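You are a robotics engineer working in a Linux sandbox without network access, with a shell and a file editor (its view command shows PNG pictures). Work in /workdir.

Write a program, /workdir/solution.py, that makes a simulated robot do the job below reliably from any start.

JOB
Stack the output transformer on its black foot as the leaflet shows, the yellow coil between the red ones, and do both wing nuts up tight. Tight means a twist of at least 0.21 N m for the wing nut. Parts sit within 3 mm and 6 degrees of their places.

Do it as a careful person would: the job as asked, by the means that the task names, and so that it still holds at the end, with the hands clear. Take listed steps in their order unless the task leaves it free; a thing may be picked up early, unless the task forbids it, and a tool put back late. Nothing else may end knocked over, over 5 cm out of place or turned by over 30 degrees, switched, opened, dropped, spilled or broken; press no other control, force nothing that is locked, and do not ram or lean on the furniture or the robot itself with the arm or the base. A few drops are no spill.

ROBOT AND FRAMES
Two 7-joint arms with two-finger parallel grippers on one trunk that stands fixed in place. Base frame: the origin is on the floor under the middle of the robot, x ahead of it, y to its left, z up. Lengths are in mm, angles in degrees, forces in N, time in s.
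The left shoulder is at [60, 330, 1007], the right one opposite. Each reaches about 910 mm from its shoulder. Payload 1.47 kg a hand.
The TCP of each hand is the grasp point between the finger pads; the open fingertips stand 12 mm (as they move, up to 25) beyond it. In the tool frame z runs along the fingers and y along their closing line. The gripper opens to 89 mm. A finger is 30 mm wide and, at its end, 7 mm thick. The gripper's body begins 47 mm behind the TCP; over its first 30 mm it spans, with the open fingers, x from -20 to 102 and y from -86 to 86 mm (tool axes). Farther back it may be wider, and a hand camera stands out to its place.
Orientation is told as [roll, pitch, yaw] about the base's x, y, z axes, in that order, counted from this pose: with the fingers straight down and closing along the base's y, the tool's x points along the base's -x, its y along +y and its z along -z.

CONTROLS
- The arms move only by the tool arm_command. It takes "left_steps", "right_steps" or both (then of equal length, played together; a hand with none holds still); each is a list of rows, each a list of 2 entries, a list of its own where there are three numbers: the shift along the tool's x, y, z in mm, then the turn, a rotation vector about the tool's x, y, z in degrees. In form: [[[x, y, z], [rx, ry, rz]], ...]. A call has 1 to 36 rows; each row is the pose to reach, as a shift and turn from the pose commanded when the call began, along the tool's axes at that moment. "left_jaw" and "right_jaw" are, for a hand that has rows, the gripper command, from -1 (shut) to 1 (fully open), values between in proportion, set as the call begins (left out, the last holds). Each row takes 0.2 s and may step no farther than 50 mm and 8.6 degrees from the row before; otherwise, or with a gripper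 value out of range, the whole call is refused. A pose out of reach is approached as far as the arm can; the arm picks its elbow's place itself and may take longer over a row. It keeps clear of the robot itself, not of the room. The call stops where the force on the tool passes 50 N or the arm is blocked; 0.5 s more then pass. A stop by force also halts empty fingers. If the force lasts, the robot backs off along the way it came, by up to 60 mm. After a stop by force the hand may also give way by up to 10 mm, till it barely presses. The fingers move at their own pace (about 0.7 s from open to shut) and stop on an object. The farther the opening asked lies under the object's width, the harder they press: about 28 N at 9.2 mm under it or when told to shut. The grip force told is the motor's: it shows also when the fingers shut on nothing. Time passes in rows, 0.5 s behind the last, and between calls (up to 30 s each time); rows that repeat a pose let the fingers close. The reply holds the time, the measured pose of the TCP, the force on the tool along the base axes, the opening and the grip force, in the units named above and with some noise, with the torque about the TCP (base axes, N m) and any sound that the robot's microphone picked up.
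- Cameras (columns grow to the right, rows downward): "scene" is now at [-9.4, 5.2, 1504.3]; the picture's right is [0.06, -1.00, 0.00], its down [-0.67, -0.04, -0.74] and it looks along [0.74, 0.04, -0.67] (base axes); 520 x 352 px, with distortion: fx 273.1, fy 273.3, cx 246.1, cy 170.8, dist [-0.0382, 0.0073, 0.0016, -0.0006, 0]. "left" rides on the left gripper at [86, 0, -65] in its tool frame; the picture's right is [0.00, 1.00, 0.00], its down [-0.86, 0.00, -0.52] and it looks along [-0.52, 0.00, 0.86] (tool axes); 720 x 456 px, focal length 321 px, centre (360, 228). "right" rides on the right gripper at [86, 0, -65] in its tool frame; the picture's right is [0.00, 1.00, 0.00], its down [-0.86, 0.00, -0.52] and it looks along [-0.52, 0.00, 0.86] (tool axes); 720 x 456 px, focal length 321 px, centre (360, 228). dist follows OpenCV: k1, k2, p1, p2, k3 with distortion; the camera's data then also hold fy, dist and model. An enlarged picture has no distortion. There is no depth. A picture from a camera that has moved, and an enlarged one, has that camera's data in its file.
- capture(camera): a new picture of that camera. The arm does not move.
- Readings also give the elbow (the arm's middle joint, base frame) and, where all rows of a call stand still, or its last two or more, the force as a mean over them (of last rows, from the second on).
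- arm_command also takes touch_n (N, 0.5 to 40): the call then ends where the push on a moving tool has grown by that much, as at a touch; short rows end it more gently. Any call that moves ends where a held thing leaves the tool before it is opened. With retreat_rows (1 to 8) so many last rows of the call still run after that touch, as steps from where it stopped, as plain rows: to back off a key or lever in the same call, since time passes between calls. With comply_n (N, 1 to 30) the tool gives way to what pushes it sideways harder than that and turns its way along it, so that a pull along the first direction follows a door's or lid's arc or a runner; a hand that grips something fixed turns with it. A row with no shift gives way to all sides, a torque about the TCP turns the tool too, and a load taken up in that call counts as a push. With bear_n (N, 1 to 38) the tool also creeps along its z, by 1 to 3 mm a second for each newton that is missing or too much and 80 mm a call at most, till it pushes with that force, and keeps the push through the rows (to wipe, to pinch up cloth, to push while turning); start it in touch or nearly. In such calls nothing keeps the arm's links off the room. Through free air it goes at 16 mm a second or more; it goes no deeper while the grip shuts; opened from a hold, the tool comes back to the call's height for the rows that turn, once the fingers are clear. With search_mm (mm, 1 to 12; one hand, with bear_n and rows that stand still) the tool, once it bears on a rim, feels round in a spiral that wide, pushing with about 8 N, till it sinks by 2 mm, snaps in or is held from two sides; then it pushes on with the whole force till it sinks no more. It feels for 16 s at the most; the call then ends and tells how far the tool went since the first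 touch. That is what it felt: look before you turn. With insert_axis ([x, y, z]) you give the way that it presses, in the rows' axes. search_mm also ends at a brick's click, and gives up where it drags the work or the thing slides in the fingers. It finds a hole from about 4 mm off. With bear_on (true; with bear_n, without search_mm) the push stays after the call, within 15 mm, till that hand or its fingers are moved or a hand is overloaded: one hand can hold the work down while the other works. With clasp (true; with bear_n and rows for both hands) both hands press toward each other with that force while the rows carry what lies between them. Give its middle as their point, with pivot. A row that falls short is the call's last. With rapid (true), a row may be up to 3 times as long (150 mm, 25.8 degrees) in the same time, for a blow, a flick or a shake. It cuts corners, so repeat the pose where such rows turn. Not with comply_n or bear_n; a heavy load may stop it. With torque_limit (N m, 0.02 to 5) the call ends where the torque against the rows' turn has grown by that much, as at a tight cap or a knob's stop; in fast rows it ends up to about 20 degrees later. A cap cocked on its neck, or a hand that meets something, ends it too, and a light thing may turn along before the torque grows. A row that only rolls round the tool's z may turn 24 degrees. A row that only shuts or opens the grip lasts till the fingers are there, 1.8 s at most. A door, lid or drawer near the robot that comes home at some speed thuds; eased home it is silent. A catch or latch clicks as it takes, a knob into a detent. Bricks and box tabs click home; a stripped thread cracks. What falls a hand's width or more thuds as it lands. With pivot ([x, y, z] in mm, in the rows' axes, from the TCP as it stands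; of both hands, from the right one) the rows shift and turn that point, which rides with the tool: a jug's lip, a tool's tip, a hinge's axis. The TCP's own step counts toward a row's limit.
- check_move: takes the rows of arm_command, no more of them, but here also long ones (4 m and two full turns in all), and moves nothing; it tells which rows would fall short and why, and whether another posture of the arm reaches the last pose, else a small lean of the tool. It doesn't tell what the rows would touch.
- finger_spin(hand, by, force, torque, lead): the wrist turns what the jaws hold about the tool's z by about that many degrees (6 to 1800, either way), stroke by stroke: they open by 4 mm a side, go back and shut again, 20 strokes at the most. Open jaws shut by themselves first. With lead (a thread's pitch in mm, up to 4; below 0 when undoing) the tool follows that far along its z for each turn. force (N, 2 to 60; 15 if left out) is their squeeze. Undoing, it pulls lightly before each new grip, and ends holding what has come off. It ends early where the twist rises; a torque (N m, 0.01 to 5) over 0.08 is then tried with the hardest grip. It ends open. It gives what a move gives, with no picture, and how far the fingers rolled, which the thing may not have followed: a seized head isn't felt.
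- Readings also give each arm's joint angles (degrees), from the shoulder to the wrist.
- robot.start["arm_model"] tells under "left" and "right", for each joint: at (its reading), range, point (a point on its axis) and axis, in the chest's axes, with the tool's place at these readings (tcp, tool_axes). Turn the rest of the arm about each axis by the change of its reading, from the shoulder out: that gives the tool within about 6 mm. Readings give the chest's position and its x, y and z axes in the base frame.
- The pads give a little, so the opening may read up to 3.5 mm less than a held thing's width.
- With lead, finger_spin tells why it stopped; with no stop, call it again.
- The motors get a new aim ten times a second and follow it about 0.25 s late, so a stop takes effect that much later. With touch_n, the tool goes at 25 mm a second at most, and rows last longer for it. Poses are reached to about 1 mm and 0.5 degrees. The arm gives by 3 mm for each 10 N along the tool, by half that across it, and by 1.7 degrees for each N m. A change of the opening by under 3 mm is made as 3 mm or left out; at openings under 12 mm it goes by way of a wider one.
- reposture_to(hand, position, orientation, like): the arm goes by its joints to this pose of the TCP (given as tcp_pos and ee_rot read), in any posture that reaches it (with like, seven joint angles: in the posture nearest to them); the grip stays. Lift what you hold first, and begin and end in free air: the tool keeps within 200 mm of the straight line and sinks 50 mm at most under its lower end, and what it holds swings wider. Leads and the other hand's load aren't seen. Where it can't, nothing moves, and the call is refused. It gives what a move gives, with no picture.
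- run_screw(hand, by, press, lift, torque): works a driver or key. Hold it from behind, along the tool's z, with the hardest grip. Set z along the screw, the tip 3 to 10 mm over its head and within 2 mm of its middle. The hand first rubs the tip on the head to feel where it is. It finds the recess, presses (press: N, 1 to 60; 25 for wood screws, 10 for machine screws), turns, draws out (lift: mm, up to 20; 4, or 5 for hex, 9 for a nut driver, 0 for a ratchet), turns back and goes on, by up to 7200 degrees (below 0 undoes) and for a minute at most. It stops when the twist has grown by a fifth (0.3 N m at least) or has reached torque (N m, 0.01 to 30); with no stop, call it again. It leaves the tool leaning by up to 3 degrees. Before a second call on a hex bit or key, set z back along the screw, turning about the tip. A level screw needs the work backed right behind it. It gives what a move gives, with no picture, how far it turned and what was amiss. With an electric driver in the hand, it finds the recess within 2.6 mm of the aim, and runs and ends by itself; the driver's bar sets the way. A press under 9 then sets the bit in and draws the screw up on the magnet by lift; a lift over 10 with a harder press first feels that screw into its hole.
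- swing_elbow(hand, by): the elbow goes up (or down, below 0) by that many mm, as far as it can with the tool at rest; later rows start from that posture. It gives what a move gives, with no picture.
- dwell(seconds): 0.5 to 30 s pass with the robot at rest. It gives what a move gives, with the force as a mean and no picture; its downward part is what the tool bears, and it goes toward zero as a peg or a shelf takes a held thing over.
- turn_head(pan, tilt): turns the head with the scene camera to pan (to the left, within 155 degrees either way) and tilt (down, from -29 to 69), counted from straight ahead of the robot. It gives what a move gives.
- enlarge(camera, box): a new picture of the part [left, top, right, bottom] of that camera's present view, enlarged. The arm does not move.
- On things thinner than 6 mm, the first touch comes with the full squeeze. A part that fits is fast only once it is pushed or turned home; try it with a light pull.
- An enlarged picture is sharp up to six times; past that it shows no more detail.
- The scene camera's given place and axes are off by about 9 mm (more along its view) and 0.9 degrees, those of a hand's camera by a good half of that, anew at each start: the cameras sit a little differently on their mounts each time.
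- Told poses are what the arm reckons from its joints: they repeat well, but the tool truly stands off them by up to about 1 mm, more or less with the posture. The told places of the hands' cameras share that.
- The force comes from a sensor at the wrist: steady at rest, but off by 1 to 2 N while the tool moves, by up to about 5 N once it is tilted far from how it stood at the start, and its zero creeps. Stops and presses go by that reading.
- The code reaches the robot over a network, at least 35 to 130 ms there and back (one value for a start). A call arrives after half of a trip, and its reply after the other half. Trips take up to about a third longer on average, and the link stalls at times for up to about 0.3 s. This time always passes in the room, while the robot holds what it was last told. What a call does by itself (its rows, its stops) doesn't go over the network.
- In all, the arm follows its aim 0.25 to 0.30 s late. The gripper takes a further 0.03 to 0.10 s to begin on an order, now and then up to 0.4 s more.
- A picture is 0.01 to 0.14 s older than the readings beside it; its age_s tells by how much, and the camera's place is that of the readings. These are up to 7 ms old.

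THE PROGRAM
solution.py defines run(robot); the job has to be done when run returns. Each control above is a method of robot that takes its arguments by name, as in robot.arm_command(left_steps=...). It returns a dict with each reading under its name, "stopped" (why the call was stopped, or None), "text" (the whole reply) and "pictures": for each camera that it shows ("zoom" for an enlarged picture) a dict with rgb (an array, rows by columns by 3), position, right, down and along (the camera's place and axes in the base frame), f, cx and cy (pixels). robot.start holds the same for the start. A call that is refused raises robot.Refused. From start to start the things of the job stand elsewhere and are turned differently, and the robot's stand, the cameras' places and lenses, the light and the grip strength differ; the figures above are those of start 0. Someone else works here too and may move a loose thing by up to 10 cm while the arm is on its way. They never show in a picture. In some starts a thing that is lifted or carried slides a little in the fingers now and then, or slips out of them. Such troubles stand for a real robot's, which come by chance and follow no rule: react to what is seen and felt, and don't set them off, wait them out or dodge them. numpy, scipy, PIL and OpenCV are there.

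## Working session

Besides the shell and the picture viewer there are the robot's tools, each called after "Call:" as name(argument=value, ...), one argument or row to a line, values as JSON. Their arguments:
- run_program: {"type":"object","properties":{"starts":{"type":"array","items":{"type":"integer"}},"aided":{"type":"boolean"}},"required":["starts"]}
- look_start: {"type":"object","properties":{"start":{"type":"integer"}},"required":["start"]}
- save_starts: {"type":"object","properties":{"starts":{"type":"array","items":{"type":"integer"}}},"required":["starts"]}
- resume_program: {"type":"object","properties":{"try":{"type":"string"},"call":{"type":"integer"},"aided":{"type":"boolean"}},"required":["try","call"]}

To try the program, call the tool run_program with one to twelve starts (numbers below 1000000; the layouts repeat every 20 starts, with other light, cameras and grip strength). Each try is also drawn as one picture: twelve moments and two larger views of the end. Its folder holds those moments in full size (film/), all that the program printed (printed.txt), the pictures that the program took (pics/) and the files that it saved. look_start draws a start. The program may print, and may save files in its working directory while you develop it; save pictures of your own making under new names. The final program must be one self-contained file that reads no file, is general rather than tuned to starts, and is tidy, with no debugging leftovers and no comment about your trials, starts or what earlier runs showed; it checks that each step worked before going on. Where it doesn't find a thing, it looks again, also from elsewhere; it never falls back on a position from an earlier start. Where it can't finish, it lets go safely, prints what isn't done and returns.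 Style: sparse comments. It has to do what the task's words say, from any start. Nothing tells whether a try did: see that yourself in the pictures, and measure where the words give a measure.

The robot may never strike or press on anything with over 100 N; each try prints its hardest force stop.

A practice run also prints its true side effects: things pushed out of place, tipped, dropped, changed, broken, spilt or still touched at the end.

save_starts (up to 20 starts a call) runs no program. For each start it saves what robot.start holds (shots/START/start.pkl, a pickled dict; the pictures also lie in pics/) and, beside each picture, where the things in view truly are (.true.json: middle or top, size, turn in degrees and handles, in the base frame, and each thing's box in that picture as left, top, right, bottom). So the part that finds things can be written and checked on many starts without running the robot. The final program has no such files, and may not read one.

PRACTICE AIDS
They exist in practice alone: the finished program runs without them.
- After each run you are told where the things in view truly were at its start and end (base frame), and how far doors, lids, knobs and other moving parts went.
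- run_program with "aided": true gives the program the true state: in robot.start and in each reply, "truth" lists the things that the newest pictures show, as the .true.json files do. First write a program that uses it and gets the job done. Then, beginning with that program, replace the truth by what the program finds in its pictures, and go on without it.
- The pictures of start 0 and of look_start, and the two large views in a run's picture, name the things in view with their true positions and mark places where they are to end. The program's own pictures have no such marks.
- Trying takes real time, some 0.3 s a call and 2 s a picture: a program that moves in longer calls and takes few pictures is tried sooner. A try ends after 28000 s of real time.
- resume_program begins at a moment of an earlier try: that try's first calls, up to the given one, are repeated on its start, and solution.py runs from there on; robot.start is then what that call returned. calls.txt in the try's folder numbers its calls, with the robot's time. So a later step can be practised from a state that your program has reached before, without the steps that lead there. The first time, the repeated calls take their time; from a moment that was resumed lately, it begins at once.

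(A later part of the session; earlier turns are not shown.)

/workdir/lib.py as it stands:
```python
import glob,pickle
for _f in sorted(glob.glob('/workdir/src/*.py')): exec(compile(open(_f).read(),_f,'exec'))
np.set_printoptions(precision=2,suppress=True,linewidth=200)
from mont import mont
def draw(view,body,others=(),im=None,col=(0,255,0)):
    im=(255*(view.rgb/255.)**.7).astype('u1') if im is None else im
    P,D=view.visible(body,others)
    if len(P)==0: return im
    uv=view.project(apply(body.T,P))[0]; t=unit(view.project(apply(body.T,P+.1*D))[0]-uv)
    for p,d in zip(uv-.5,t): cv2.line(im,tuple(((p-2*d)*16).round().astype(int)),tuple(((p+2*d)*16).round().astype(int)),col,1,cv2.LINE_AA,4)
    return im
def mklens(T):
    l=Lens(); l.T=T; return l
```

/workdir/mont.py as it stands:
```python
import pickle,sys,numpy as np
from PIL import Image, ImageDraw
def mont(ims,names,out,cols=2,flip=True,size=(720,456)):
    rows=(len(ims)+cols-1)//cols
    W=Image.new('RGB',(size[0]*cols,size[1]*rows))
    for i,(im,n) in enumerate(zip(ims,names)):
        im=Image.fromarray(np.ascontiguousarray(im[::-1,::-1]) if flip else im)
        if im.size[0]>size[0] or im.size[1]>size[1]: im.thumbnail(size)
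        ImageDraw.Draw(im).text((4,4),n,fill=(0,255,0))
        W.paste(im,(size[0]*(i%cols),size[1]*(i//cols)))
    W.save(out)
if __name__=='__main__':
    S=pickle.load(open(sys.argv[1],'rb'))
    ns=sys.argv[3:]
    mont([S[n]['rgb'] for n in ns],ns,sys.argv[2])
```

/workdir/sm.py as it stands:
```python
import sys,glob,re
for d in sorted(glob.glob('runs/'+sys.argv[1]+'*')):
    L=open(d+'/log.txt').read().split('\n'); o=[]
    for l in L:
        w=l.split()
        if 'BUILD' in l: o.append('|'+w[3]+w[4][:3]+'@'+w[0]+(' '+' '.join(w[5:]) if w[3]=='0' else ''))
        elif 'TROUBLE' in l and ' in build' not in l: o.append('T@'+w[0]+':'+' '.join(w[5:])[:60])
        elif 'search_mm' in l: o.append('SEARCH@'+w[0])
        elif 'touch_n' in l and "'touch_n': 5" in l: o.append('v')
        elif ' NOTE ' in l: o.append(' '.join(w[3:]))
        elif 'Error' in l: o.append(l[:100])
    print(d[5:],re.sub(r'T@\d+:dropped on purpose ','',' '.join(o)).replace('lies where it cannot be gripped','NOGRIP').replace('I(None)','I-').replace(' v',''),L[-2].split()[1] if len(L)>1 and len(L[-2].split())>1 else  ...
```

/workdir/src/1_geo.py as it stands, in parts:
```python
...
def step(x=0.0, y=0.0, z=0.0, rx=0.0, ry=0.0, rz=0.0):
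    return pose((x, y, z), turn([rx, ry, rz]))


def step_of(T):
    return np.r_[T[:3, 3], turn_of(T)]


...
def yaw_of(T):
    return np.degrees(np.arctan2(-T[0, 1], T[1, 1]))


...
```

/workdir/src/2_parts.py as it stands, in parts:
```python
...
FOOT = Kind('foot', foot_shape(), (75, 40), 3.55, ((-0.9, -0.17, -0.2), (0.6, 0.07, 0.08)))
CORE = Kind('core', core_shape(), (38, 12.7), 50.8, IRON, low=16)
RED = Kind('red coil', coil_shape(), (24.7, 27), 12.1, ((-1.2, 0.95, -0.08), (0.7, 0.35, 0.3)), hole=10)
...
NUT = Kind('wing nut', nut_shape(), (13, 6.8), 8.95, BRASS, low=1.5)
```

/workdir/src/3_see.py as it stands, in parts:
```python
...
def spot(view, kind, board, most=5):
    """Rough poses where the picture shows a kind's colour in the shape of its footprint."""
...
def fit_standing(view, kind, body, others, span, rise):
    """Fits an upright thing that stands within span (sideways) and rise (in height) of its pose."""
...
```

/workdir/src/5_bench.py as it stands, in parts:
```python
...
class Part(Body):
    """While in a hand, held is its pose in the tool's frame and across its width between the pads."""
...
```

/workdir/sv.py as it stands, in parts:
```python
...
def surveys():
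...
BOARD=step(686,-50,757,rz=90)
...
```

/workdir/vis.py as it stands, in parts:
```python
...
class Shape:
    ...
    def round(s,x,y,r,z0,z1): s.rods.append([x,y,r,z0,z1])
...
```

Call:
run_program(
  starts=[33,34,35,36,37,38],
)

```text
start 33: the program ran to its end; ended at 1012 s after 533 calls; force stops 0; side effects: none; picture: runs/027_start33/film.png
truly, at the start (base frame, mm): three-legged iron core middle [756.0, 170.0, 782.0], turned -90.0 degrees; red coil middle [706.0, 305.0, 763.0], turned -90.0 degrees; yellow coil middle [788.0, 305.0, 763.0], turned -90.0 degrees; red coil middle [624.0, 305.0, 763.0], turned -90.0 degrees; iron bar middle [656.0, 170.0, 771.0], turned -90.0 degrees; steel clamp channel middle [711.0, -260.0, 768.0], turned -90.0 degrees; terminal strip middle [781.0, -260.0, 770.0], turned -90.0 degrees; white collar middle [641.0, -230.0, 764.0], turned -90.0 degrees; white collar middle [641.0, -290.0, 764.0], turned -90.0 degrees; wing nut middle [691.0, -410.0, 766.0], turned -20.0 degrees; wing nut middle [771.0, -410.0, 766.0], turned 10.0 degrees
truly, at the end (base frame, mm): three-legged iron core middle [696.0, -51.0, 786.0], turned -90.0 degrees; red coil middle [696.0, -52.0, 780.0], turned -90.0 degrees; yellow coil middle [696.0, -51.0, 792.0], turned -90.0 degrees; red coil middle [696.0, -51.0, 804.0], turned -90.0 degrees; steel clamp channel middle [696.0, -51.0, 821.0], turned -90.0 degrees; terminal strip middle [696.0, -51.0, 846.0], turned -90.0 degrees; white collar middle [696.0, 3.0, 834.0], turned -61.0 degrees; wing nut middle [696.0, 3.0, 854.0], turned -24.0 degrees; teal t-shirt middle [684.0, 491.0, 789.0], its own corners (two of the hem, then the upper outer ends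) [[692.0, 398.0, 748.0], [665.0, 502.0, 747.0], [813.0, 411.0, 757.0], [624.0, 422.0, 746.0]], the middle of its top edge [716.0, 602.0, 750.0], 12% lying open; folded teal t-shirt middle [707.0, -633.0, 774.0], turned -89.0 degrees; folded teal t-shirt middle [713.0, -628.0, 754.0], turned -91.0 degrees; transformer foot middle [696.0, -51.0, 808.0], turned -90.0 degrees; transformer board middle [686.0, -50.0, 758.0], turned -90.0 degrees

start 34: the program ran to its end; ended at 868 s after 467 calls; force stops 0; side effects: none; picture: runs/027_start34/film.png
truly, at the start (base frame, mm): three-legged iron core middle [756.0, 170.0, 782.0], turned -90.0 degrees; red coil middle [706.0, 305.0, 763.0], turned -90.0 degrees; yellow coil middle [788.0, 305.0, 763.0], turned -90.0 degrees; red coil middle [624.0, 305.0, 763.0], turned -90.0 degrees; iron bar middle [656.0, 170.0, 771.0], turned -90.0 degrees; steel clamp channel middle [711.0, -260.0, 768.0], turned -90.0 degrees; terminal strip middle [781.0, -260.0, 770.0], turned -90.0 degrees; white collar middle [641.0, -230.0, 764.0], turned -90.0 degrees; white collar middle [641.0, -290.0, 764.0], turned -90.0 degrees; wing nut middle [691.0, -410.0, 766.0], turned -20.0 degrees; wing nut middle [771.0, -410.0, 766.0], turned 10.0 degrees; teal t-shirt middle [684.0, 491.0, 789.0], its own corners (two of the hem, then the upper outer ends) [[692.0, 398.0, 748.0], [665.0, 502.0, 747.0], [813.0, 411.0, 757.0], [624.0, 422.0, 746.0]], the middle of its top edge [716.0, 602.0, 750.0], 12% lying open
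truly, at the end (base frame, mm): three-legged iron core middle [696.0, -51.0, 786.0], turned -90.0 degrees; red coil middle [696.0, -52.0, 804.0], turned -90.0 degrees; yellow coil middle [696.0, -52.0, 792.0], turned -90.0 degrees; red coil middle [696.0, -52.0, 780.0], turned -90.0 degrees; iron bar middle [697.0, -50.0, 818.0], turned -90.0 degrees; steel clamp channel middle [697.0, -51.0, 821.0], turned -90.0 degrees; terminal strip middle [697.0, -51.0, 846.0], turned -90.0 degrees; white collar middle [697.0, 3.0, 834.0], turned -60.0 degrees; wing nut middle [695.0, -105.0, 854.0], turned -55.0 degrees; teal t-shirt middle [684.0, 491.0, 789.0], its own corners (two of the hem, then the upper outer ends) [[692.0, 398.0, 748.0], [665.0, 502.0, 747.0], [813.0, 411.0, 757.0], [624.0, 422.0, 746.0]], the middle of its top edge [716.0, 602.0, 750.0], 12% lying open; folded teal t-shirt middle [707.0, -633.0, 774.0], turned -89.0 degrees; folded teal t-shirt middle [713.0, -628.0, 754.0], turned -91.0 degrees; transformer foot middle [696.0, -51.0, 808.0], turned -90.0 degrees; transformer board middle [686.0, -50.0, 758.0], turned -90.0 degrees

start 35: the program ran to its end; ended at 813 s after 452 calls; force stops 0; side effects: none; picture: runs/027_start35/film.png
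truly, at the start (base frame, mm): three-legged iron core middle [756.0, 170.0, 782.0], turned -90.0 degrees; red coil middle [706.0, 305.0, 763.0], turned -90.0 degrees; yellow coil middle [788.0, 305.0, 763.0], turned -90.0 degrees; red coil middle [624.0, 305.0, 763.0], turned -90.0 degrees; iron bar middle [656.0, 170.0, 771.0], turned -90.0 degrees; steel clamp channel middle [711.0, -260.0, 768.0], turned -90.0 degrees; terminal strip middle [781.0, -260.0, 770.0], turned -90.0 degrees; white collar middle [641.0, -230.0, 764.0], turned -90.0 degrees; white collar middle [641.0, -290.0, 764.0], turned -90.0 degrees; wing nut middle [771.0, -410.0, 766.0], turned 10.0 degrees; teal t-shirt middle [684.0, 491.0, 789.0], its own corners (two of the hem, then the upper outer ends) [[692.0, 398.0, 748.0], [665.0, 502.0, 747.0], [813.0, 411.0, 757.0], [624.0, 422.0, 746.0]], the middle of its top edge [716.0, 602.0, 750.0], 12% lying open; folded teal t-shirt middle [707.0, -633.0, 774.0], turned -89.0 degrees
truly, at the end (base frame, mm): three-legged iron core middle [696.0, -51.0, 786.0], turned -91.0 degrees; red coil middle [696.0, -52.0, 804.0], turned -91.0 degrees; yellow coil middle [696.0, -52.0, 792.0], turned -90.0 degrees; red coil middle [696.0, -51.0, 780.0], turned -91.0 degrees; iron bar middle [697.0, -51.0, 818.0], turned -90.0 degrees; steel clamp channel middle [697.0, -51.0, 821.0], turned -91.0 degrees; terminal strip middle [697.0, -51.0, 846.0], turned -91.0 degrees; wing nut middle [695.0, -105.0, 854.0], turned 129.0 degrees; teal t-shirt middle [684.0, 491.0, 789.0], its own corners (two of the hem, then the upper outer ends) [[692.0, 398.0, 748.0], [665.0, 502.0, 747.0], [813.0, 411.0, 757.0], [624.0, 422.0, 746.0]], the middle of its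 top edge [716.0, 602.0, 750.0], 12% lying open; folded teal t-shirt middle [707.0, -633.0, 774.0], turned -89.0 degrees; folded teal t-shirt middle [713.0, -628.0, 754.0], turned -91.0 degrees; transformer foot middle [696.0, -51.0, 808.0], turned -91.0 degrees; transformer board middle [686.0, -50.0, 758.0], turned -90.0 degrees

start 36: the program ran to its end; ended at 760 s after 429 calls; force stops 0; side effects: none; picture: runs/027_start36/film.png
truly, at the start (base frame, mm): three-legged iron core middle [756.0, 170.0, 782.0], turned -90.0 degrees; red coil middle [706.0, 305.0, 763.0], turned -90.0 degrees; yellow coil middle [788.0, 305.0, 763.0], turned -90.0 degrees; red coil middle [624.0, 305.0, 763.0], turned -90.0 degrees; iron bar middle [656.0, 170.0, 771.0], turned -90.0 degrees; steel clamp channel middle [711.0, -260.0, 768.0], turned -90.0 degrees; terminal strip middle [781.0, -260.0, 770.0], turned -90.0 degrees; white collar middle [641.0, -230.0, 764.0], turned -90.0 degrees; white collar middle [641.0, -290.0, 764.0], turned -90.0 degrees; wing nut middle [691.0, -410.0, 766.0], turned -20.0 degrees; wing nut middle [771.0, -410.0, 766.0], turned 10.0 degrees
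truly, at the end (base frame, mm): three-legged iron core middle [696.0, -51.0, 786.0], turned -90.0 degrees; red coil middle [696.0, -50.0, 780.0], turned -90.0 degrees; yellow coil middle [696.0, -51.0, 792.0], turned -89.0 degrees; red coil middle [696.0, -51.0, 804.0], turned -90.0 degrees; iron bar middle [696.0, -50.0, 818.0], turned -90.0 degrees; steel clamp channel middle [696.0, -50.0, 821.0], turned -90.0 degrees; terminal strip middle [697.0, -50.0, 846.0], turned -91.0 degrees; white collar middle [696.0, -104.0, 834.0], turned -60.0 degrees; wing nut middle [697.0, 4.0, 854.0], turned -22.0 degrees; teal t-shirt middle [683.0, 492.0, 789.0], its own corners (two of the hem, then the upper outer ends) [[692.0, 398.0, 748.0], [664.0, 502.0, 747.0], [812.0, 411.0, 757.0], [624.0, 423.0, 746.0]], the middle of its top edge [716.0, 602.0, 750.0], 12% lying open; folded teal t-shirt middle [707.0, -632.0, 774.0], turned -89.0 degrees; folded teal t-shirt middle [713.0, -628.0, 754.0], turned -91.0 degrees; transformer foot middle [696.0, -50.0, 808.0], turned -91.0 degrees; transformer board middle [686.0, -50.0, 758.0], turned -90.0 degrees

start 37: the program ran to its end; ended at 812 s after 436 calls; force stops 0; side effects: none; picture: runs/027_start37/film.png
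truly, at the start (base frame, mm): three-legged iron core middle [756.0, 170.0, 782.0], turned -90.0 degrees; red coil middle [706.0, 305.0, 763.0], turned -90.0 degrees; yellow coil middle [788.0, 305.0, 763.0], turned -90.0 degrees; red coil middle [624.0, 305.0, 763.0], turned -90.0 degrees; iron bar middle [656.0, 170.0, 771.0], turned -90.0 degrees; steel clamp channel middle [711.0, -260.0, 768.0], turned -90.0 degrees; terminal strip middle [781.0, -260.0, 770.0], turned -90.0 degrees; white collar middle [641.0, -230.0, 764.0], turned -90.0 degrees; white collar middle [641.0, -290.0, 764.0], turned -90.0 degrees; wing nut middle [771.0, -410.0, 766.0], turned 10.0 degrees; teal t-shirt middle [684.0, 491.0, 789.0], its own corners (two of the hem, then the upper outer ends) [[692.0, 398.0, 748.0], [665.0, 502.0, 747.0], [813.0, 411.0, 757.0], [624.0, 422.0, 746.0]], the middle of its top edge [716.0, 602.0, 750.0], 12% lying open; folded teal t-shirt middle [707.0, -633.0, 774.0], turned -89.0 degrees; folded teal t-shirt middle [713.0, -628.0, 754.0], turned -91.0 degrees
truly, at the end (base frame, mm): three-legged iron core middle [695.0, -51.0, 786.0], turned -91.0 degrees; red coil middle [695.0, -51.0, 780.0], turned -91.0 degrees; yellow coil middle [696.0, -51.0, 792.0], turned -91.0 degrees; red coil middle [696.0, -51.0, 804.0], turned -90.0 degrees; iron bar middle [697.0, -49.0, 818.0], turned -90.0 degrees; steel clamp channel middle [697.0, -50.0, 821.0], turned -91.0 degrees; terminal strip middle [697.0, -51.0, 846.0], turned -91.0 degrees; wing nut middle [695.0, -104.0, 854.0], turned -53.0 degrees; teal t-shirt middle [684.0, 491.0, 789.0], its own corners (two of the hem, then the upper outer ends) [[692.0, 398.0, 748.0], [665.0, 502.0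, 747.0], [813.0, 411.0, 757.0], [624.0, 422.0, 746.0]], the middle of its top edge [716.0, 602.0, 750.0], 12% lying open; folded teal t-shirt middle [707.0, -633.0, 774.0], turned -89.0 degrees; folded teal t-shirt middle [713.0, -628.0, 754.0], turned -91.0 degrees; transformer foot middle [696.0, -50.0, 808.0], turned -91.0 degrees; transformer board middle [686.0, -50.0, 758.0], turned -90.0 degrees

start 38: the program ran to its end; ended at 712 s after 408 calls; force stops 0; side effects: none; picture: runs/027_start38/film.png
truly, at the start (base frame, mm): three-legged iron core middle [756.0, 170.0, 782.0], turned -90.0 degrees; red coil middle [706.0, 305.0, 763.0], turned -90.0 degrees; yellow coil middle [788.0, 305.0, 763.0], turned -90.0 degrees; red coil middle [624.0, 305.0, 763.0], turned -90.0 degrees; iron bar middle [656.0, 170.0, 771.0], turned -90.0 degrees; steel clamp channel middle [711.0, -260.0, 768.0], turned -90.0 degrees; terminal strip middle [781.0, -260.0, 770.0], turned -90.0 degrees; white collar middle [641.0, -230.0, 764.0], turned -90.0 degrees; white collar middle [641.0, -290.0, 764.0], turned -90.0 degrees; wing nut middle [691.0, -410.0, 766.0], turned -20.0 degrees; wing nut middle [771.0, -410.0, 766.0], turned 10.0 degrees
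truly, at the end (base frame, mm): three-legged iron core middle [695.0, -51.0, 786.0], turned -90.0 degrees; red coil middle [696.0, -52.0, 804.0], turned -90.0 degrees; yellow coil middle [696.0, -51.0, 792.0], turned -90.0 degrees; red coil middle [695.0, -52.0, 780.0], turned -91.0 degrees; iron bar middle [696.0, -50.0, 818.0], turned -90.0 degrees; steel clamp channel middle [696.0, -50.0, 821.0], turned -91.0 degrees; terminal strip middle [696.0, -50.0, 846.0], turned -90.0 degrees; wing nut middle [696.0, 4.0, 854.0], turned -25.0 degrees; teal t-shirt middle [684.0, 491.0, 789.0], its own corners (two of the hem, then the upper outer ends) [[692.0, 398.0, 748.0], [665.0, 502.0, 747.0], [813.0, 411.0, 757.0], [624.0, 422.0, 746.0]], the middle of its top edge [716.0, 602.0, 750.0], 12% lying open; folded teal t-shirt middle [707.0, -633.0, 774.0], turned -89.0 degrees; folded teal t-shirt middle [713.0, -628.0, 754.0], turned -91.0 degrees; transformer foot middle [696.0, -50.0, 808.0], turned -90.0 degrees; transformer board middle [686.0, -50.0, 758.0], turned -90.0 degrees
```

```bash
cd /workdir && python3 sm.py 027; ls runs/027_start33 | grep -v '^z\|^state' ; cat runs/027_start33/printed.txt | head
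```

```text
027_start33 v |0cor@22 cor1.24 red1.38 red0.98 yel1.32 bar1.37 cha1.31 col1.11 col1.18 str1.11 win1.14 |1red@43 |2yel@57 T@64:stopped in row 23 (left hand): the held thing left the tool; I(0.63,1) |3red@94 T@101:the red coil is not where it was I(0.69,0) |4bar@124 T@131:stopped in row 5 (left hand): the held thing left the tool;  I(0.74,1) |5cha@156 SEARCH@172 |6col@176 SEARCH@187 |7col@191 SEARCH@202 |8str@206 |9win@220 |10win@235 I- I- I- I- I- I- I- I(0.93,0) |11up@316 R R t t t t t T T T 1012s
027_start34 v |0cor@22 red1.21 yel1.20 bar1.46 col1.04 cha1.33 col1.01 str1.01 win0.98 win0.91 I- I- I- I(0.70,1) |1red@76 |2yel@90 |3red@104 I(0.83,1) |4bar@135 |5cha@151 |6col@172 |7col@186 SEARCH@197 |8str@201 |9win@215 |10win@230 |11up@245 R R t t t t t t T T T 868s
027_start35 v |0cor@22 cor1.17 red1.42 red1.42 yel1.32 bar1.29 cha1.27 col1.00 col1.03 str1.16 win1.00 win0.94 |1red@41 |2yel@55 |3red@69 |4bar@88 |5cha@102 |6col@123 |7col@137 SEARCH@148 |8str@152 |9win@166 |10win@181 T@188:stopped in row 30 (right hand): the held thing left the tool I(0.67,0) T@205:stopped in row 10 (right hand): the held thing left the tool I(0.88,0) |11up@231 R R t t t t t t T T T 813s
027_start36 v |0cor@22 cor1.12 red1.31 red1.38 yel1.11 bar1.29 cha1.32 col1.20 col1.19 str1.10 win1.22 win1.10 |1red@41 |2yel@55 |3red@69 |4bar@83 |5cha@97 |6col@116 SEARCH@127 |7col@131 SEARCH@142 |8str@146 |9win@160 |10win@175 |11up@190 R R t t t t t t t T T T 760s
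027_start37 v |0cor@22 cor1.20 red1.40 red1.44 yel1.19 bar1.38 cha1.22 col1.03 col1.00 str1.17 win1.09 win0.96 |1red@43 |2yel@57 |3red@71 T@73:the red coil is not where it was I(0.94,0) |4bar@96 |5cha@110 |6col@129 SEARCH@140 |7col@144 |8str@158 |9win@172 T@179:stopped in row 25 (right hand): the held thing left the tool I(0.94,0) |10win@204 |11up@219 R R t t t t t t T T T 812s
027_start38 v |0cor@22 cor1.22 red1.43 red1.39 yel1.31 bar1.35 cha1.22 col1.05 col1.06 str1.25 win1.03 win0.85 |1red@41 |2yel@55 |3red@69 |4bar@83 |5cha@97 |6col@116 |7col@130 |8str@144 |9win@158 |10win@173 |11up@188 R R t t t t t T T T 712s
calls.txt
film
film.png
fits.pkl
log.txt
pics
printed.txt
solution.py
```

View /workdir/runs/027_start33/film.png

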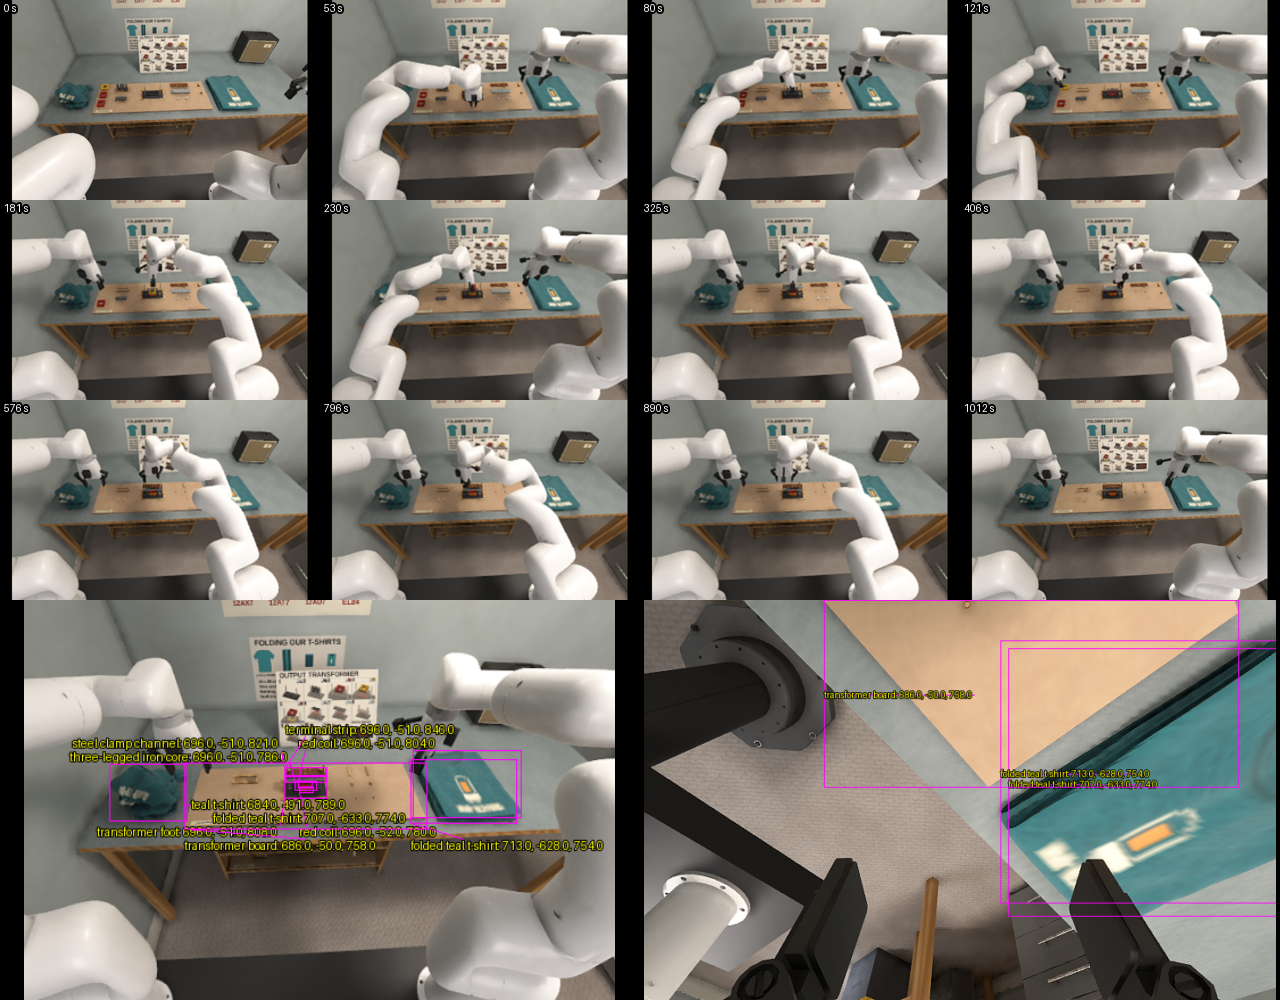

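```bash
cd /workdir && cat > fin.py <<'E'
import sys,glob,cv2,numpy as np
ims=[]
for d in sorted(glob.glob('runs/'+sys.argv[1]+'*')):
    z=sorted(glob.glob(d+'/pics/*zoom*.png'))[-2:]
    row=[cv2.resize(cv2.imread(f),(360,228)) for f in z]
    im=np.hstack(row); cv2.putText(im,d.split('_')[-1],(4,16),0,0.6,(0,0,255),2); ims.append(im)
while len(ims)%2: ims.append(ims[0]*0)
cv2.imwrite('pics/m.png',np.vstack([np.hstack(ims[i:i+2]) for i in range(0,len(ims),2)]))
E
ls runs/027_start33/pics | tail -5; python3 fin.py 027; for s in 33 34 35 36 37 38; do echo $s $(grep -B3 'NOTE T' runs/027_start$s/log.txt | grep -o 'Tz [-0-9.]*' | awk 'NR%3==1{printf "%s ",$2}'); done; tail -12 runs/027_start33/calls.txt | cut -c1-220
```

```text
537_zoom.png
550_zoom.json
550_zoom.png
573_zoom.json
573_zoom.png
33 0.4 0.39 0.41
34 0.38 0.37 0.37
35 0.37 0.39 0.39
36 0.41 0.44 0.44
37 0.37 0.37 0.36
38 0.37 0.36 0.4
522 996.8 s arm_command
523 998.4 s arm_command
524 999.6 s arm_command
525 1001.4 s arm_command
526 1002.5 s arm_command
527 1003.5 s arm_command
528 1004.5 s arm_command
529 1005.5 s arm_command
530 1006.3 s arm_command
531 1007.3 s arm_command
532 1008.5 s arm_command
533 1011.5 s arm_command
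```

View /workdir/pics/m.png

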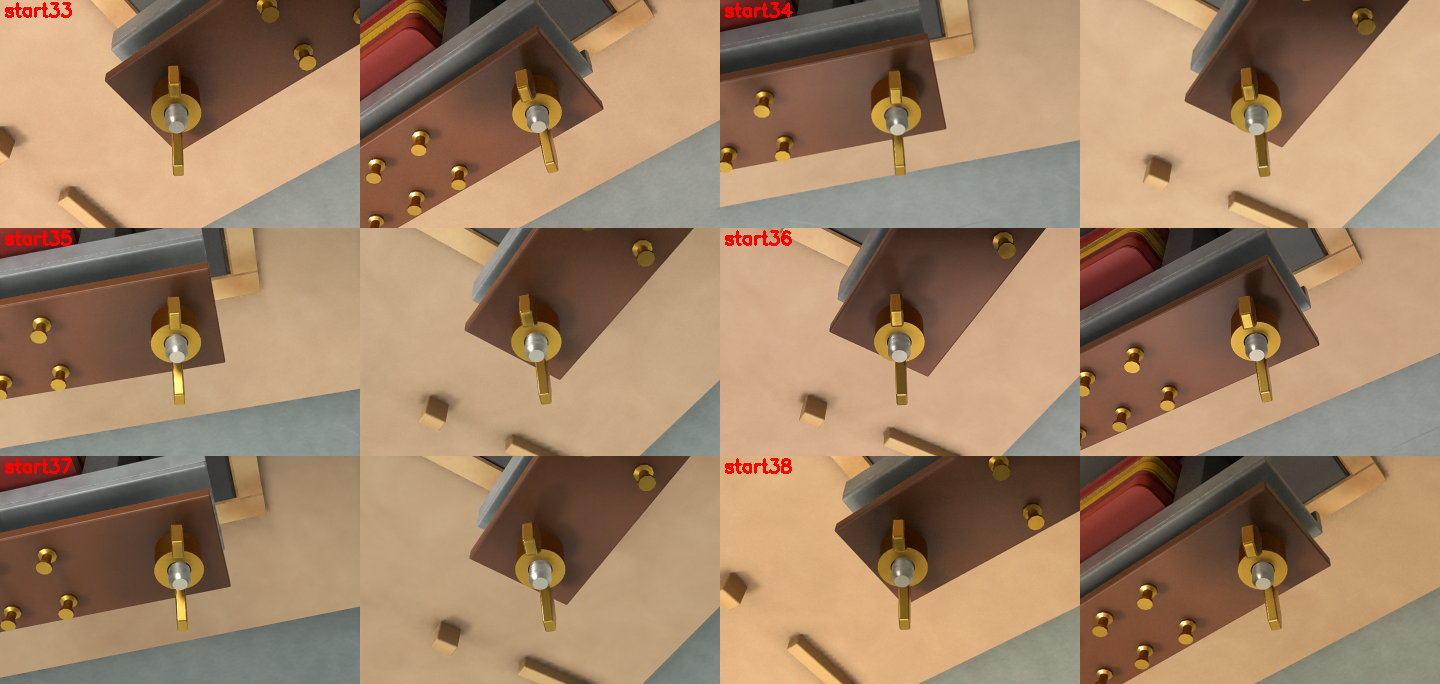

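```bash
cd /workdir && sed -n 1,200p runs/027_start34/log.txt | grep -v '   > ' | head -50 | cut -c1-200; ls runs/027_start34/pics | head -30 | tr '\n' ' '; cat sv.py; cat t5.py
```

```text
6 10s      fit - [682.3 121.1 981.0 y179.6 t22.1] 1.00 z005
8 10s      fit foot [699.2 -49.9 758.1 y90.1 t0.0] 0.58 z008
12 29s      fit - [666.5 -252.7 998.1 y-179.9 t22.0] 1.00 z011
17 46s   felt 757.5
22 57s   felt 756.5
22 57s BUILD 0 core red1.21 yel1.20 bar1.46 col1.04 cha1.33 col1.01 str1.01 win0.98 win0.91
30 68s      fit foot [697.4 -49.8 757.2 y90.2 t0.0] 0.55 z028
30 68s      fit foot [697.4 -49.8 757.2 y90.2 t0.0] 0.50 z028
36 78s      lying core [ 564. -173.  776.] 0.27[551.9 -198.6 752.0 y-70.3 t59.1] 0.24[598.1 -191.3 747.1 y-89.4 t71.6] [32, 34, 36]
36 78s   NOTE I(None)
42 94s      lying core [ 706. -130.  776.] 0.31[713.8 -99.0 759.2 y-91.1 t61.9] 0.27[700.5 -73.5 768.6 y-171.6 t70.9] [38, 40, 42]
42 94s   NOTE I(None)
48 112s      lying core [ 619. -435.  776.] 0.28[595.4 -404.3 778.0 y144.3 t69.8] 0.28[640.1 -416.0 801.4 y-143.4 t70.8] [44, 46, 48]
48 112s   NOTE I(None)
54 126s      fit foot [697.8 -49.7 756.4 y90.2 t0.0] 0.73 z052
54 126s      fit foot [697.8 -49.7 756.4 y90.2 t0.0] 0.69 z052
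60 136s      lying core [757. 170. 775.] 0.70[757.6 169.9 756.7 y90.1 t0.5] 0.35[723.4 180.9 778.1 y-149.8 t84.1] [56, 58, 60]
60 136s   NOTE I(0.70,1)
60 136s   plan ('left', [0, 13, 0])
62 146s      fit core [757.5 170.2 756.0 y90.1 t0.0] 0.84 z062
62 146s   pinch [757.5 172.0 798.9 y90.1 t13.0] [25.4 14.  34.8]
68 158s      fit core [698.2 -50.2 775.7 y90.2 t0.1] 0.42 z068
68 158s      fit core [697.9 -49.0 771.3 y90.1 t0.4] 0.85 z068
68 158s      fit foot [697.6 -49.7 756.3 y90.1 t0.0] 0.85 z068
68 158s   held [  9.42  -0.18 -46.87  -0.09 -13.17  -0.05]
70 160s      fit core [697.4 -49.6 775.7 y90.2 t0.2] 0.80 z070
70 160s      fit core [697.4 -49.9 776.0 y90.3 t0.3] 0.82 z070
70 160s      fit foot [697.7 -49.5 756.3 y90.1 t0.0] 0.82 z070
70 160s   held [  9.64  -0.1  -46.99  -0.08 -13.26  -0.  ]
76 170s      fit core [697.5 -50.2 760.1 y90.0 t0.0] 0.76 z076
76 170s      fit foot [697.6 -49.6 756.2 y90.1 t0.0] 0.70 z076
76 170s   seat off [-0.62  0.05 -0.13 -0.    0.03 -0.09]
76 170s BUILD 1 red coil 
76 170s   plan ('left', [0, 14, 0])
78 173s      fit red coil [625.3 305.7 755.8 y90.1 t0.0] 1.00 z078
78 173s   pinch [625.3 310.0 781.2 y90.1 t14.0] [54.  14.  10.8]
84 185s      fit red coil [697.7 -49.1 819.8 y90.1 t0.3] 0.86 z084
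84 185s      fit red coil [697.7 -49.0 819.6 y90.1 t0.4] 0.91 z084
84 185s      fit core [697.5 -50.2 760.1 y90.0 t0.0] 0.65 z084
84 185s   held [  1.91  -0.1  -26.03  -0.   -14.12  -0.01]
90 196s      fit red coil [697.8 -50.5 773.4 y90.0 t0.0] 1.00 z090
90 196s      fit core [697.6 -50.4 760.7 y90.1 t0.0] 0.76 z090
90 196s   seat off [-0.17 -0.15 -0.   -0.   -0.03 -0.08]
90 196s BUILD 2 yellow coil 
90 196s   plan ('left', [180, 14, 0])
92 200s      fit yellow coil [789.3 305.5 756.5 y-89.9 t0.0] 1.00 z092
92 200s   pinch [789.3 309.8 781.9 y90.1 t14.0] [54.  14.  10.8]
98 213s      fit yellow coil [697.7 -50.7 821.2 y89.5 t0.2] 0.79 z098
98 213s      fit yellow coil [697.7 -50.4 820.7 y89.5 t0.1] 0.83 z098
98 213s      fit core [697.6 -50.4 760.7 y90.1 t0.0] 0.60 z098
000_left.json 000_left.png 000_right.json 000_right.png 000_scene.json 000_scene.png 007_zoom.json 007_zoom.png 008_zoom.json 008_zoom.png 009_left.json 009_left.png 010_zoom.json 010_zoom.png 014_zoom.json 014_zoom.png 015_zoom.json 015_zoom.png 016_right.json 016_right.png 034_right.json 034_right.png 036_zoom.json 036_zoom.png 039_zoom.json 039_zoom.png 041_zoom.json 041_zoom.png 044_zoom.json 044_zoom.png from lib import *
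import json,os,sys
def pic(p):
    d=json.load(open(p[:-4]+'.json')); d['rgb']=cv2.imread(p)[...,::-1].copy(); return d
def surveys():
    if os.path.exists('sv.pkl'): S=pickle.load(open('sv.pkl','rb'))
    else: S={}
    for d in sorted(glob.glob('runs/*')):
        if d[5:8]<'008' : continue
        for side in 'left','right':
            if (d,side) in S: continue
            F=sorted(glob.glob(d+'/pics/*.png')); full=[f for f in F if f.endswith(side+'.png') and '/000_' not in f]
            if not full: continue
            i=F.index(full[0]); Z=F[i-2:i]
            if len(Z)<2 or not all('zoom' in z for z in Z): continue
            lens=mklens(np.eye(4)); V=[View(pic(z),lens) for z in Z]
            q=calibrate(V,Body(finger_edges(),V[0].tool))
            S[d,side]=(full[0],lens.T,q)
    pickle.dump(S,open('sv.pkl','wb'))
    out={}
    for (d,side),(p,L,q) in S.items():
        if q>.8: out[d[8:],side,int(d[5:8])]=View(pic(p),mklens(L),88.7)
    return out
BOARD=step(686,-50,757,rz=90)
TRUE={'core':[(756,170)],'bar':[(656,170)],'red coil':[(624,305),(706,305)],'yellow coil':[(788,305)],'channel':[(711,-260)],'strip':[(781,-260)],'collar':[(641,-230),(641,-290)],'wing nut':[(691,-410),(771,-410)]}
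if __name__=='__main__':
    S=surveys(); seen=set()
    for (d,side,n),v in S.items():
        if (d,side) in seen or side!='right': continue
        seen.add((d,side)); o=''
        for kind in (NUT,COLLAR):
            F=spot(v,kind,BOARD)
            t=[max([s for s,T in F if norm(T[:2,3]-p)<10],default=0) for p in TRUE[kind.name]]
            f=max([s for s,T in F if min(norm(T[:2,3]-p) for p in TRUE[kind.name])>=10],default=0)
            o+=' %s %.2f %.2f f%.2f'%(kind.name[:3],*t,f)
        print(n,d,o)
from sv import *
from multiprocessing import Pool
S=surveys(); U={}
for (d,side,n),v in S.items(): U.setdefault(d,{}).setdefault(n,{})[side]=v
def one(d):
    V=[x for x in U[d].values() if len(x)==2]
    if not V: return d+' -'
    b=Bench.__new__(Bench); b.board=BOARD; b.stack=[Part(FOOT,step(696,-50,757,rz=90))]; b.loose=[]; b.rests=[]
    for side in 'left','right':
        for kind in LOOSE: b.gather(V[-1][side],kind)
    return d+' '+' '.join('%s%.2f%s'%(p.kind.name[:3],p.share,'' if min(norm(p.T[:2,3]-t) for t in TRUE[p.kind.name])<9 else '!'+str(p.T[:2,3].round())) for p in b.loose)+' n=%d'%len(b.loose)
for r in Pool(2).map(one,list(U)): print(r)
```

```bash
cd /workdir && awk '$1>=235 && $1<=302' runs/027_start33/log.txt | grep -v '   > ' | cut -c1-200; ls runs/027_start33/pics | grep -v zoom | grep png | tr '\n' ' '
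```

```text
235 463s      fit wing nut [695.8 3.9 851.4 y-149.9 t0.0] 0.77 z235
235 463s      fit foot [695.7 -50.2 756.9 y89.8 t0.0] 0.00 z235
235 463s   seat off [  0.09   0.09   0.48  -0.    -0.05 120.31]
235 463s BUILD 10 wing nut 
242 473s      fit foot [696.0 -50.5 755.8 y90.0 t0.0] 0.95 z240
242 473s      fit foot [696.0 -50.5 755.8 y90.0 t0.0] 0.87 z240
248 482s      lying wing nut [701. 112. 761.] 0.44[730.4 146.8 739.9 y158.0 t77.1] 0.40[730.3 149.8 740.7 y114.9 t76.9] [244, 246, 248]
248 482s   NOTE I(None)
253 497s      fit foot [695.8 -50.4 757.0 y89.8 t0.0] 0.96 z251
253 497s      fit foot [695.8 -50.4 757.0 y89.8 t0.0] 0.92 z251
259 507s      lying wing nut [ 770. -224.  761.] 0.40[792.1 -231.8 761.8 y7.2 t66.8] 0.40[792.8 -232.6 749.1 y-179.3 t68.7] [255, 257, 259]
259 507s   NOTE I(None)
265 523s      lying wing nut [ 788. -227.  761.] 0.39[793.1 -232.1 748.8 y149.4 t68.0] 0.39[792.1 -231.7 761.5 y2.4 t67.6] [261, 263, 265]
265 523s   NOTE I(None)
275 548s      lying wing nut [693. -43. 762.] 0.28[728.5 -68.5 782.6 y-131.3 t54.5] 0.20[725.0 -73.2 780.8 y142.8 t70.5] [271, 273, 275]
275 548s   NOTE I(None)
281 564s      lying wing nut [672. -61. 762.] 0.18[700.4 -85.6 788.1 y179.8 t78.9] 0.16[698.7 -90.2 782.5 y-178.4 t83.5] [277, 279, 281]
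281 564s   NOTE I(None)
287 579s      lying wing nut [711. -42. 762.] 0.35[732.6 -36.9 770.3 y24.3 t87.7] 0.33[730.0 -35.4 784.5 y38.0 t78.1] [283, 285, 287]
287 579s   NOTE I(None)
295 601s      lying wing nut [674. -48. 762.] 0.23[679.1 -20.0 773.1 y-119.6 t11.3] 0.21[680.0 -17.0 778.9 y-107.6 t24.9] [291, 293, 295]
295 601s   NOTE I(None)
301 618s      lying wing nut [ 694. -410.  762.] 0.93[691.2 -409.6 756.9 y-20.4 t0.2] 0.49[693.5 -411.2 757.7 y-27.6 t21.6] [297, 299, 301]
301 618s   NOTE I(0.93,0)
301 618s   plan ('right', [180, 0, 120])
000_left.png 000_right.png 000_scene.png 008_left.png 016_right.png 088_right.png 127_left.png 164_left.png 275_right.png 308_left.png 331_right.png 
```

```bash
cd /workdir && python3 -c "
import cv2,numpy as np
a=[cv2.imread(p) for p in ['runs/027_start34/pics/009_left.png','runs/027_start33/pics/016_right.png','runs/027_start33/pics/275_right.png','runs/027_start33/pics/331_right.png']]
cv2.imwrite('pics/m.png',np.vstack([np.hstack(a[:2]),np.hstack(a[2:])]))"
```

```text
(no output)
```

View /workdir/pics/m.png

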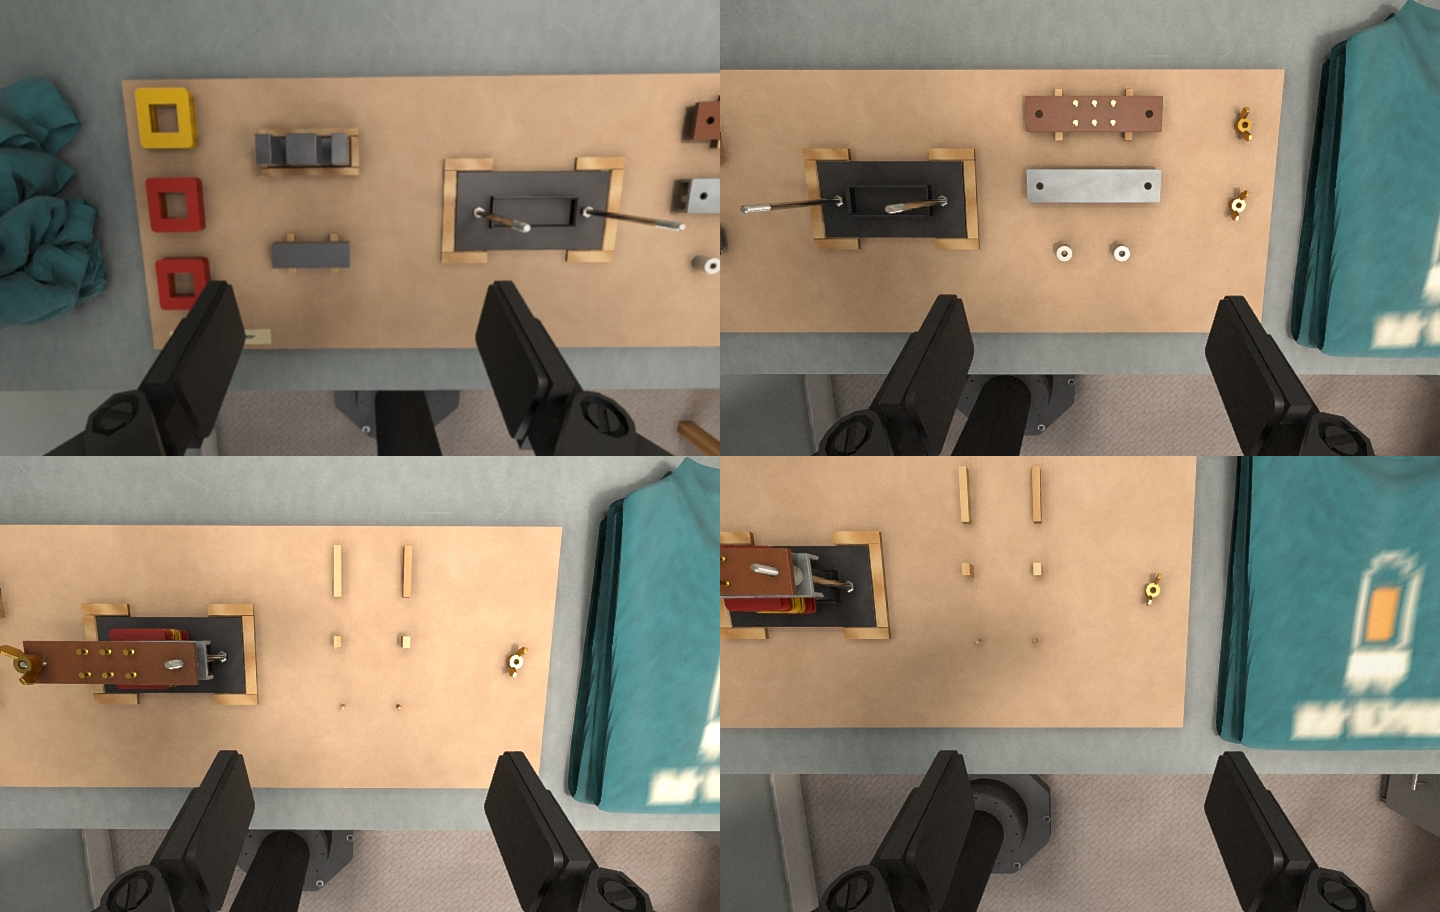

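```bash
cd /workdir && cat lib.py | head -30; cat > t9.py <<'E'
from sv import *
S=surveys()
for key,kinds in ((('_start34','left',27),(CORE,RED)),(('_start33','right',27),(NUT,)),(('_start33','left',27),(RED,)),(('_start38','right',27),(NUT,))):
    v=S[key]; print(key, step_of(v.lens.T).round(1))
    for kind in kinds:
        for l,T in spot(v,kind,BOARD):
            p=Part(kind,T); q=fit_standing(v,kind,p,[Part(FOOT,step(696,-50,757,rz=90))],5 if kind.small else 12,3*(kind.stand>0))
            print('  ',kind.name,'%.2f'%l,T[:3,3].round(),'%.2f'%q,p.T[:3,3].round(1),'%.0f'%yaw_of(p.T))
E
time python3 t9.py; grep -n 'survey\|pics/009' runs/027_start34/calls.txt | head -3; cat runs/027_start34/pics/009_left.json
```

```text
import glob,pickle
for _f in sorted(glob.glob('/workdir/src/*.py')): exec(compile(open(_f).read(),_f,'exec'))
np.set_printoptions(precision=2,suppress=True,linewidth=200)
from mont import mont
def draw(view,body,others=(),im=None,col=(0,255,0)):
    im=(255*(view.rgb/255.)**.7).astype('u1') if im is None else im
    P,D=view.visible(body,others)
    if len(P)==0: return im
    uv=view.project(apply(body.T,P))[0]; t=unit(view.project(apply(body.T,P+.1*D))[0]-uv)
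    for p,d in zip(uv-.5,t): cv2.line(im,tuple(((p-2*d)*16).round().astype(int)),tuple(((p+2*d)*16).round().astype(int)),col,1,cv2.LINE_AA,4)
    return im
def mklens(T):
    l=Lens(); l.T=T; return l
('_start34', 'left', 27) [ 0.1  3.5 -8.4 -0.1 -0.1 -0. ]
   core 0.86 [758. 170. 757.] 0.54 [757.7 169.6 757.1] 89
   core 0.83 [668. 162. 757.] 0.32 [667.8 168.1 756.7] 90
   core 0.58 [708.  26. 757.] 0.31 [703.1  26.9 756.9] -179
   core 0.57 [724. -52. 757.] 0.51 [727.1 -63.7 756.9] 90
   core 0.54 [682. 328. 757.] 0.21 [694.3 324.6 757. ] -180
   red coil 0.86 [708. 302. 757.] 0.87 [708.5 304.  756.4] -89
   red coil 0.76 [630. 302. 757.] 0.89 [627.2 303.3 756.6] 91
   red coil 0.37 [668. 300. 757.] 0.42 [669.2 302.8 756.8] 91
   red coil 0.25 [708. 264. 757.] 0.31 [708.  277.3 756.9] -93
   red coil 0.24 [746. 302. 757.] 0.30 [750.2 303.2 757.1] 90
('_start33', 'right', 27) [-3.2 -1.1 -8.  -0.  -0.2 -0.1]
   wing nut 0.72 [ 771. -408.  757.] 0.76 [ 770.  -409.7  757. ] -170
   wing nut 0.34 [ 691. -410.  757.] 0.59 [ 689.9 -409.5  757. ] 160
('_start33', 'left', 27) [ 5.7 -0.2 -3.8 -0.1  0.1 -0.4]
   red coil 0.87 [708. 302. 757.] 0.90 [707.8 304.  756.5] -90
   red coil 0.86 [630. 302. 757.] 0.55 [625.9 301.4 756.8] 180
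   red coil 0.37 [668. 302. 757.] 0.40 [668.3 303.3 756.8] 90
   red coil 0.26 [626. 264. 757.] 0.22 [626.  276.8 757. ] -104
   red coil 0.25 [708. 264. 757.] 0.32 [710.1 277.4 757. ] -81
('_start38', 'right', 27) [ 5.2 -0.6 -1.  -0.   0.1  0.1]
   wing nut 0.70 [ 769. -411.  757.] 0.67 [ 768.4 -411.4  757. ] -170
   wing nut 0.54 [ 691. -412.  757.] 0.59 [ 688.9 -411.2  757. ] 159
{"position": [737.6, 120.9, 1073.6], "right": [-0.0063, -1.0, 0.0023], "down": [-0.9877, 0.0066, 0.1563], "along": [-0.1563, -0.0012, -0.9877], "f": 321.0, "cx": 360.0, "cy": 228.0, "age_s": 0.037}
real	0m30.633s
user	0m28.887s
sys	0m1.227s
```

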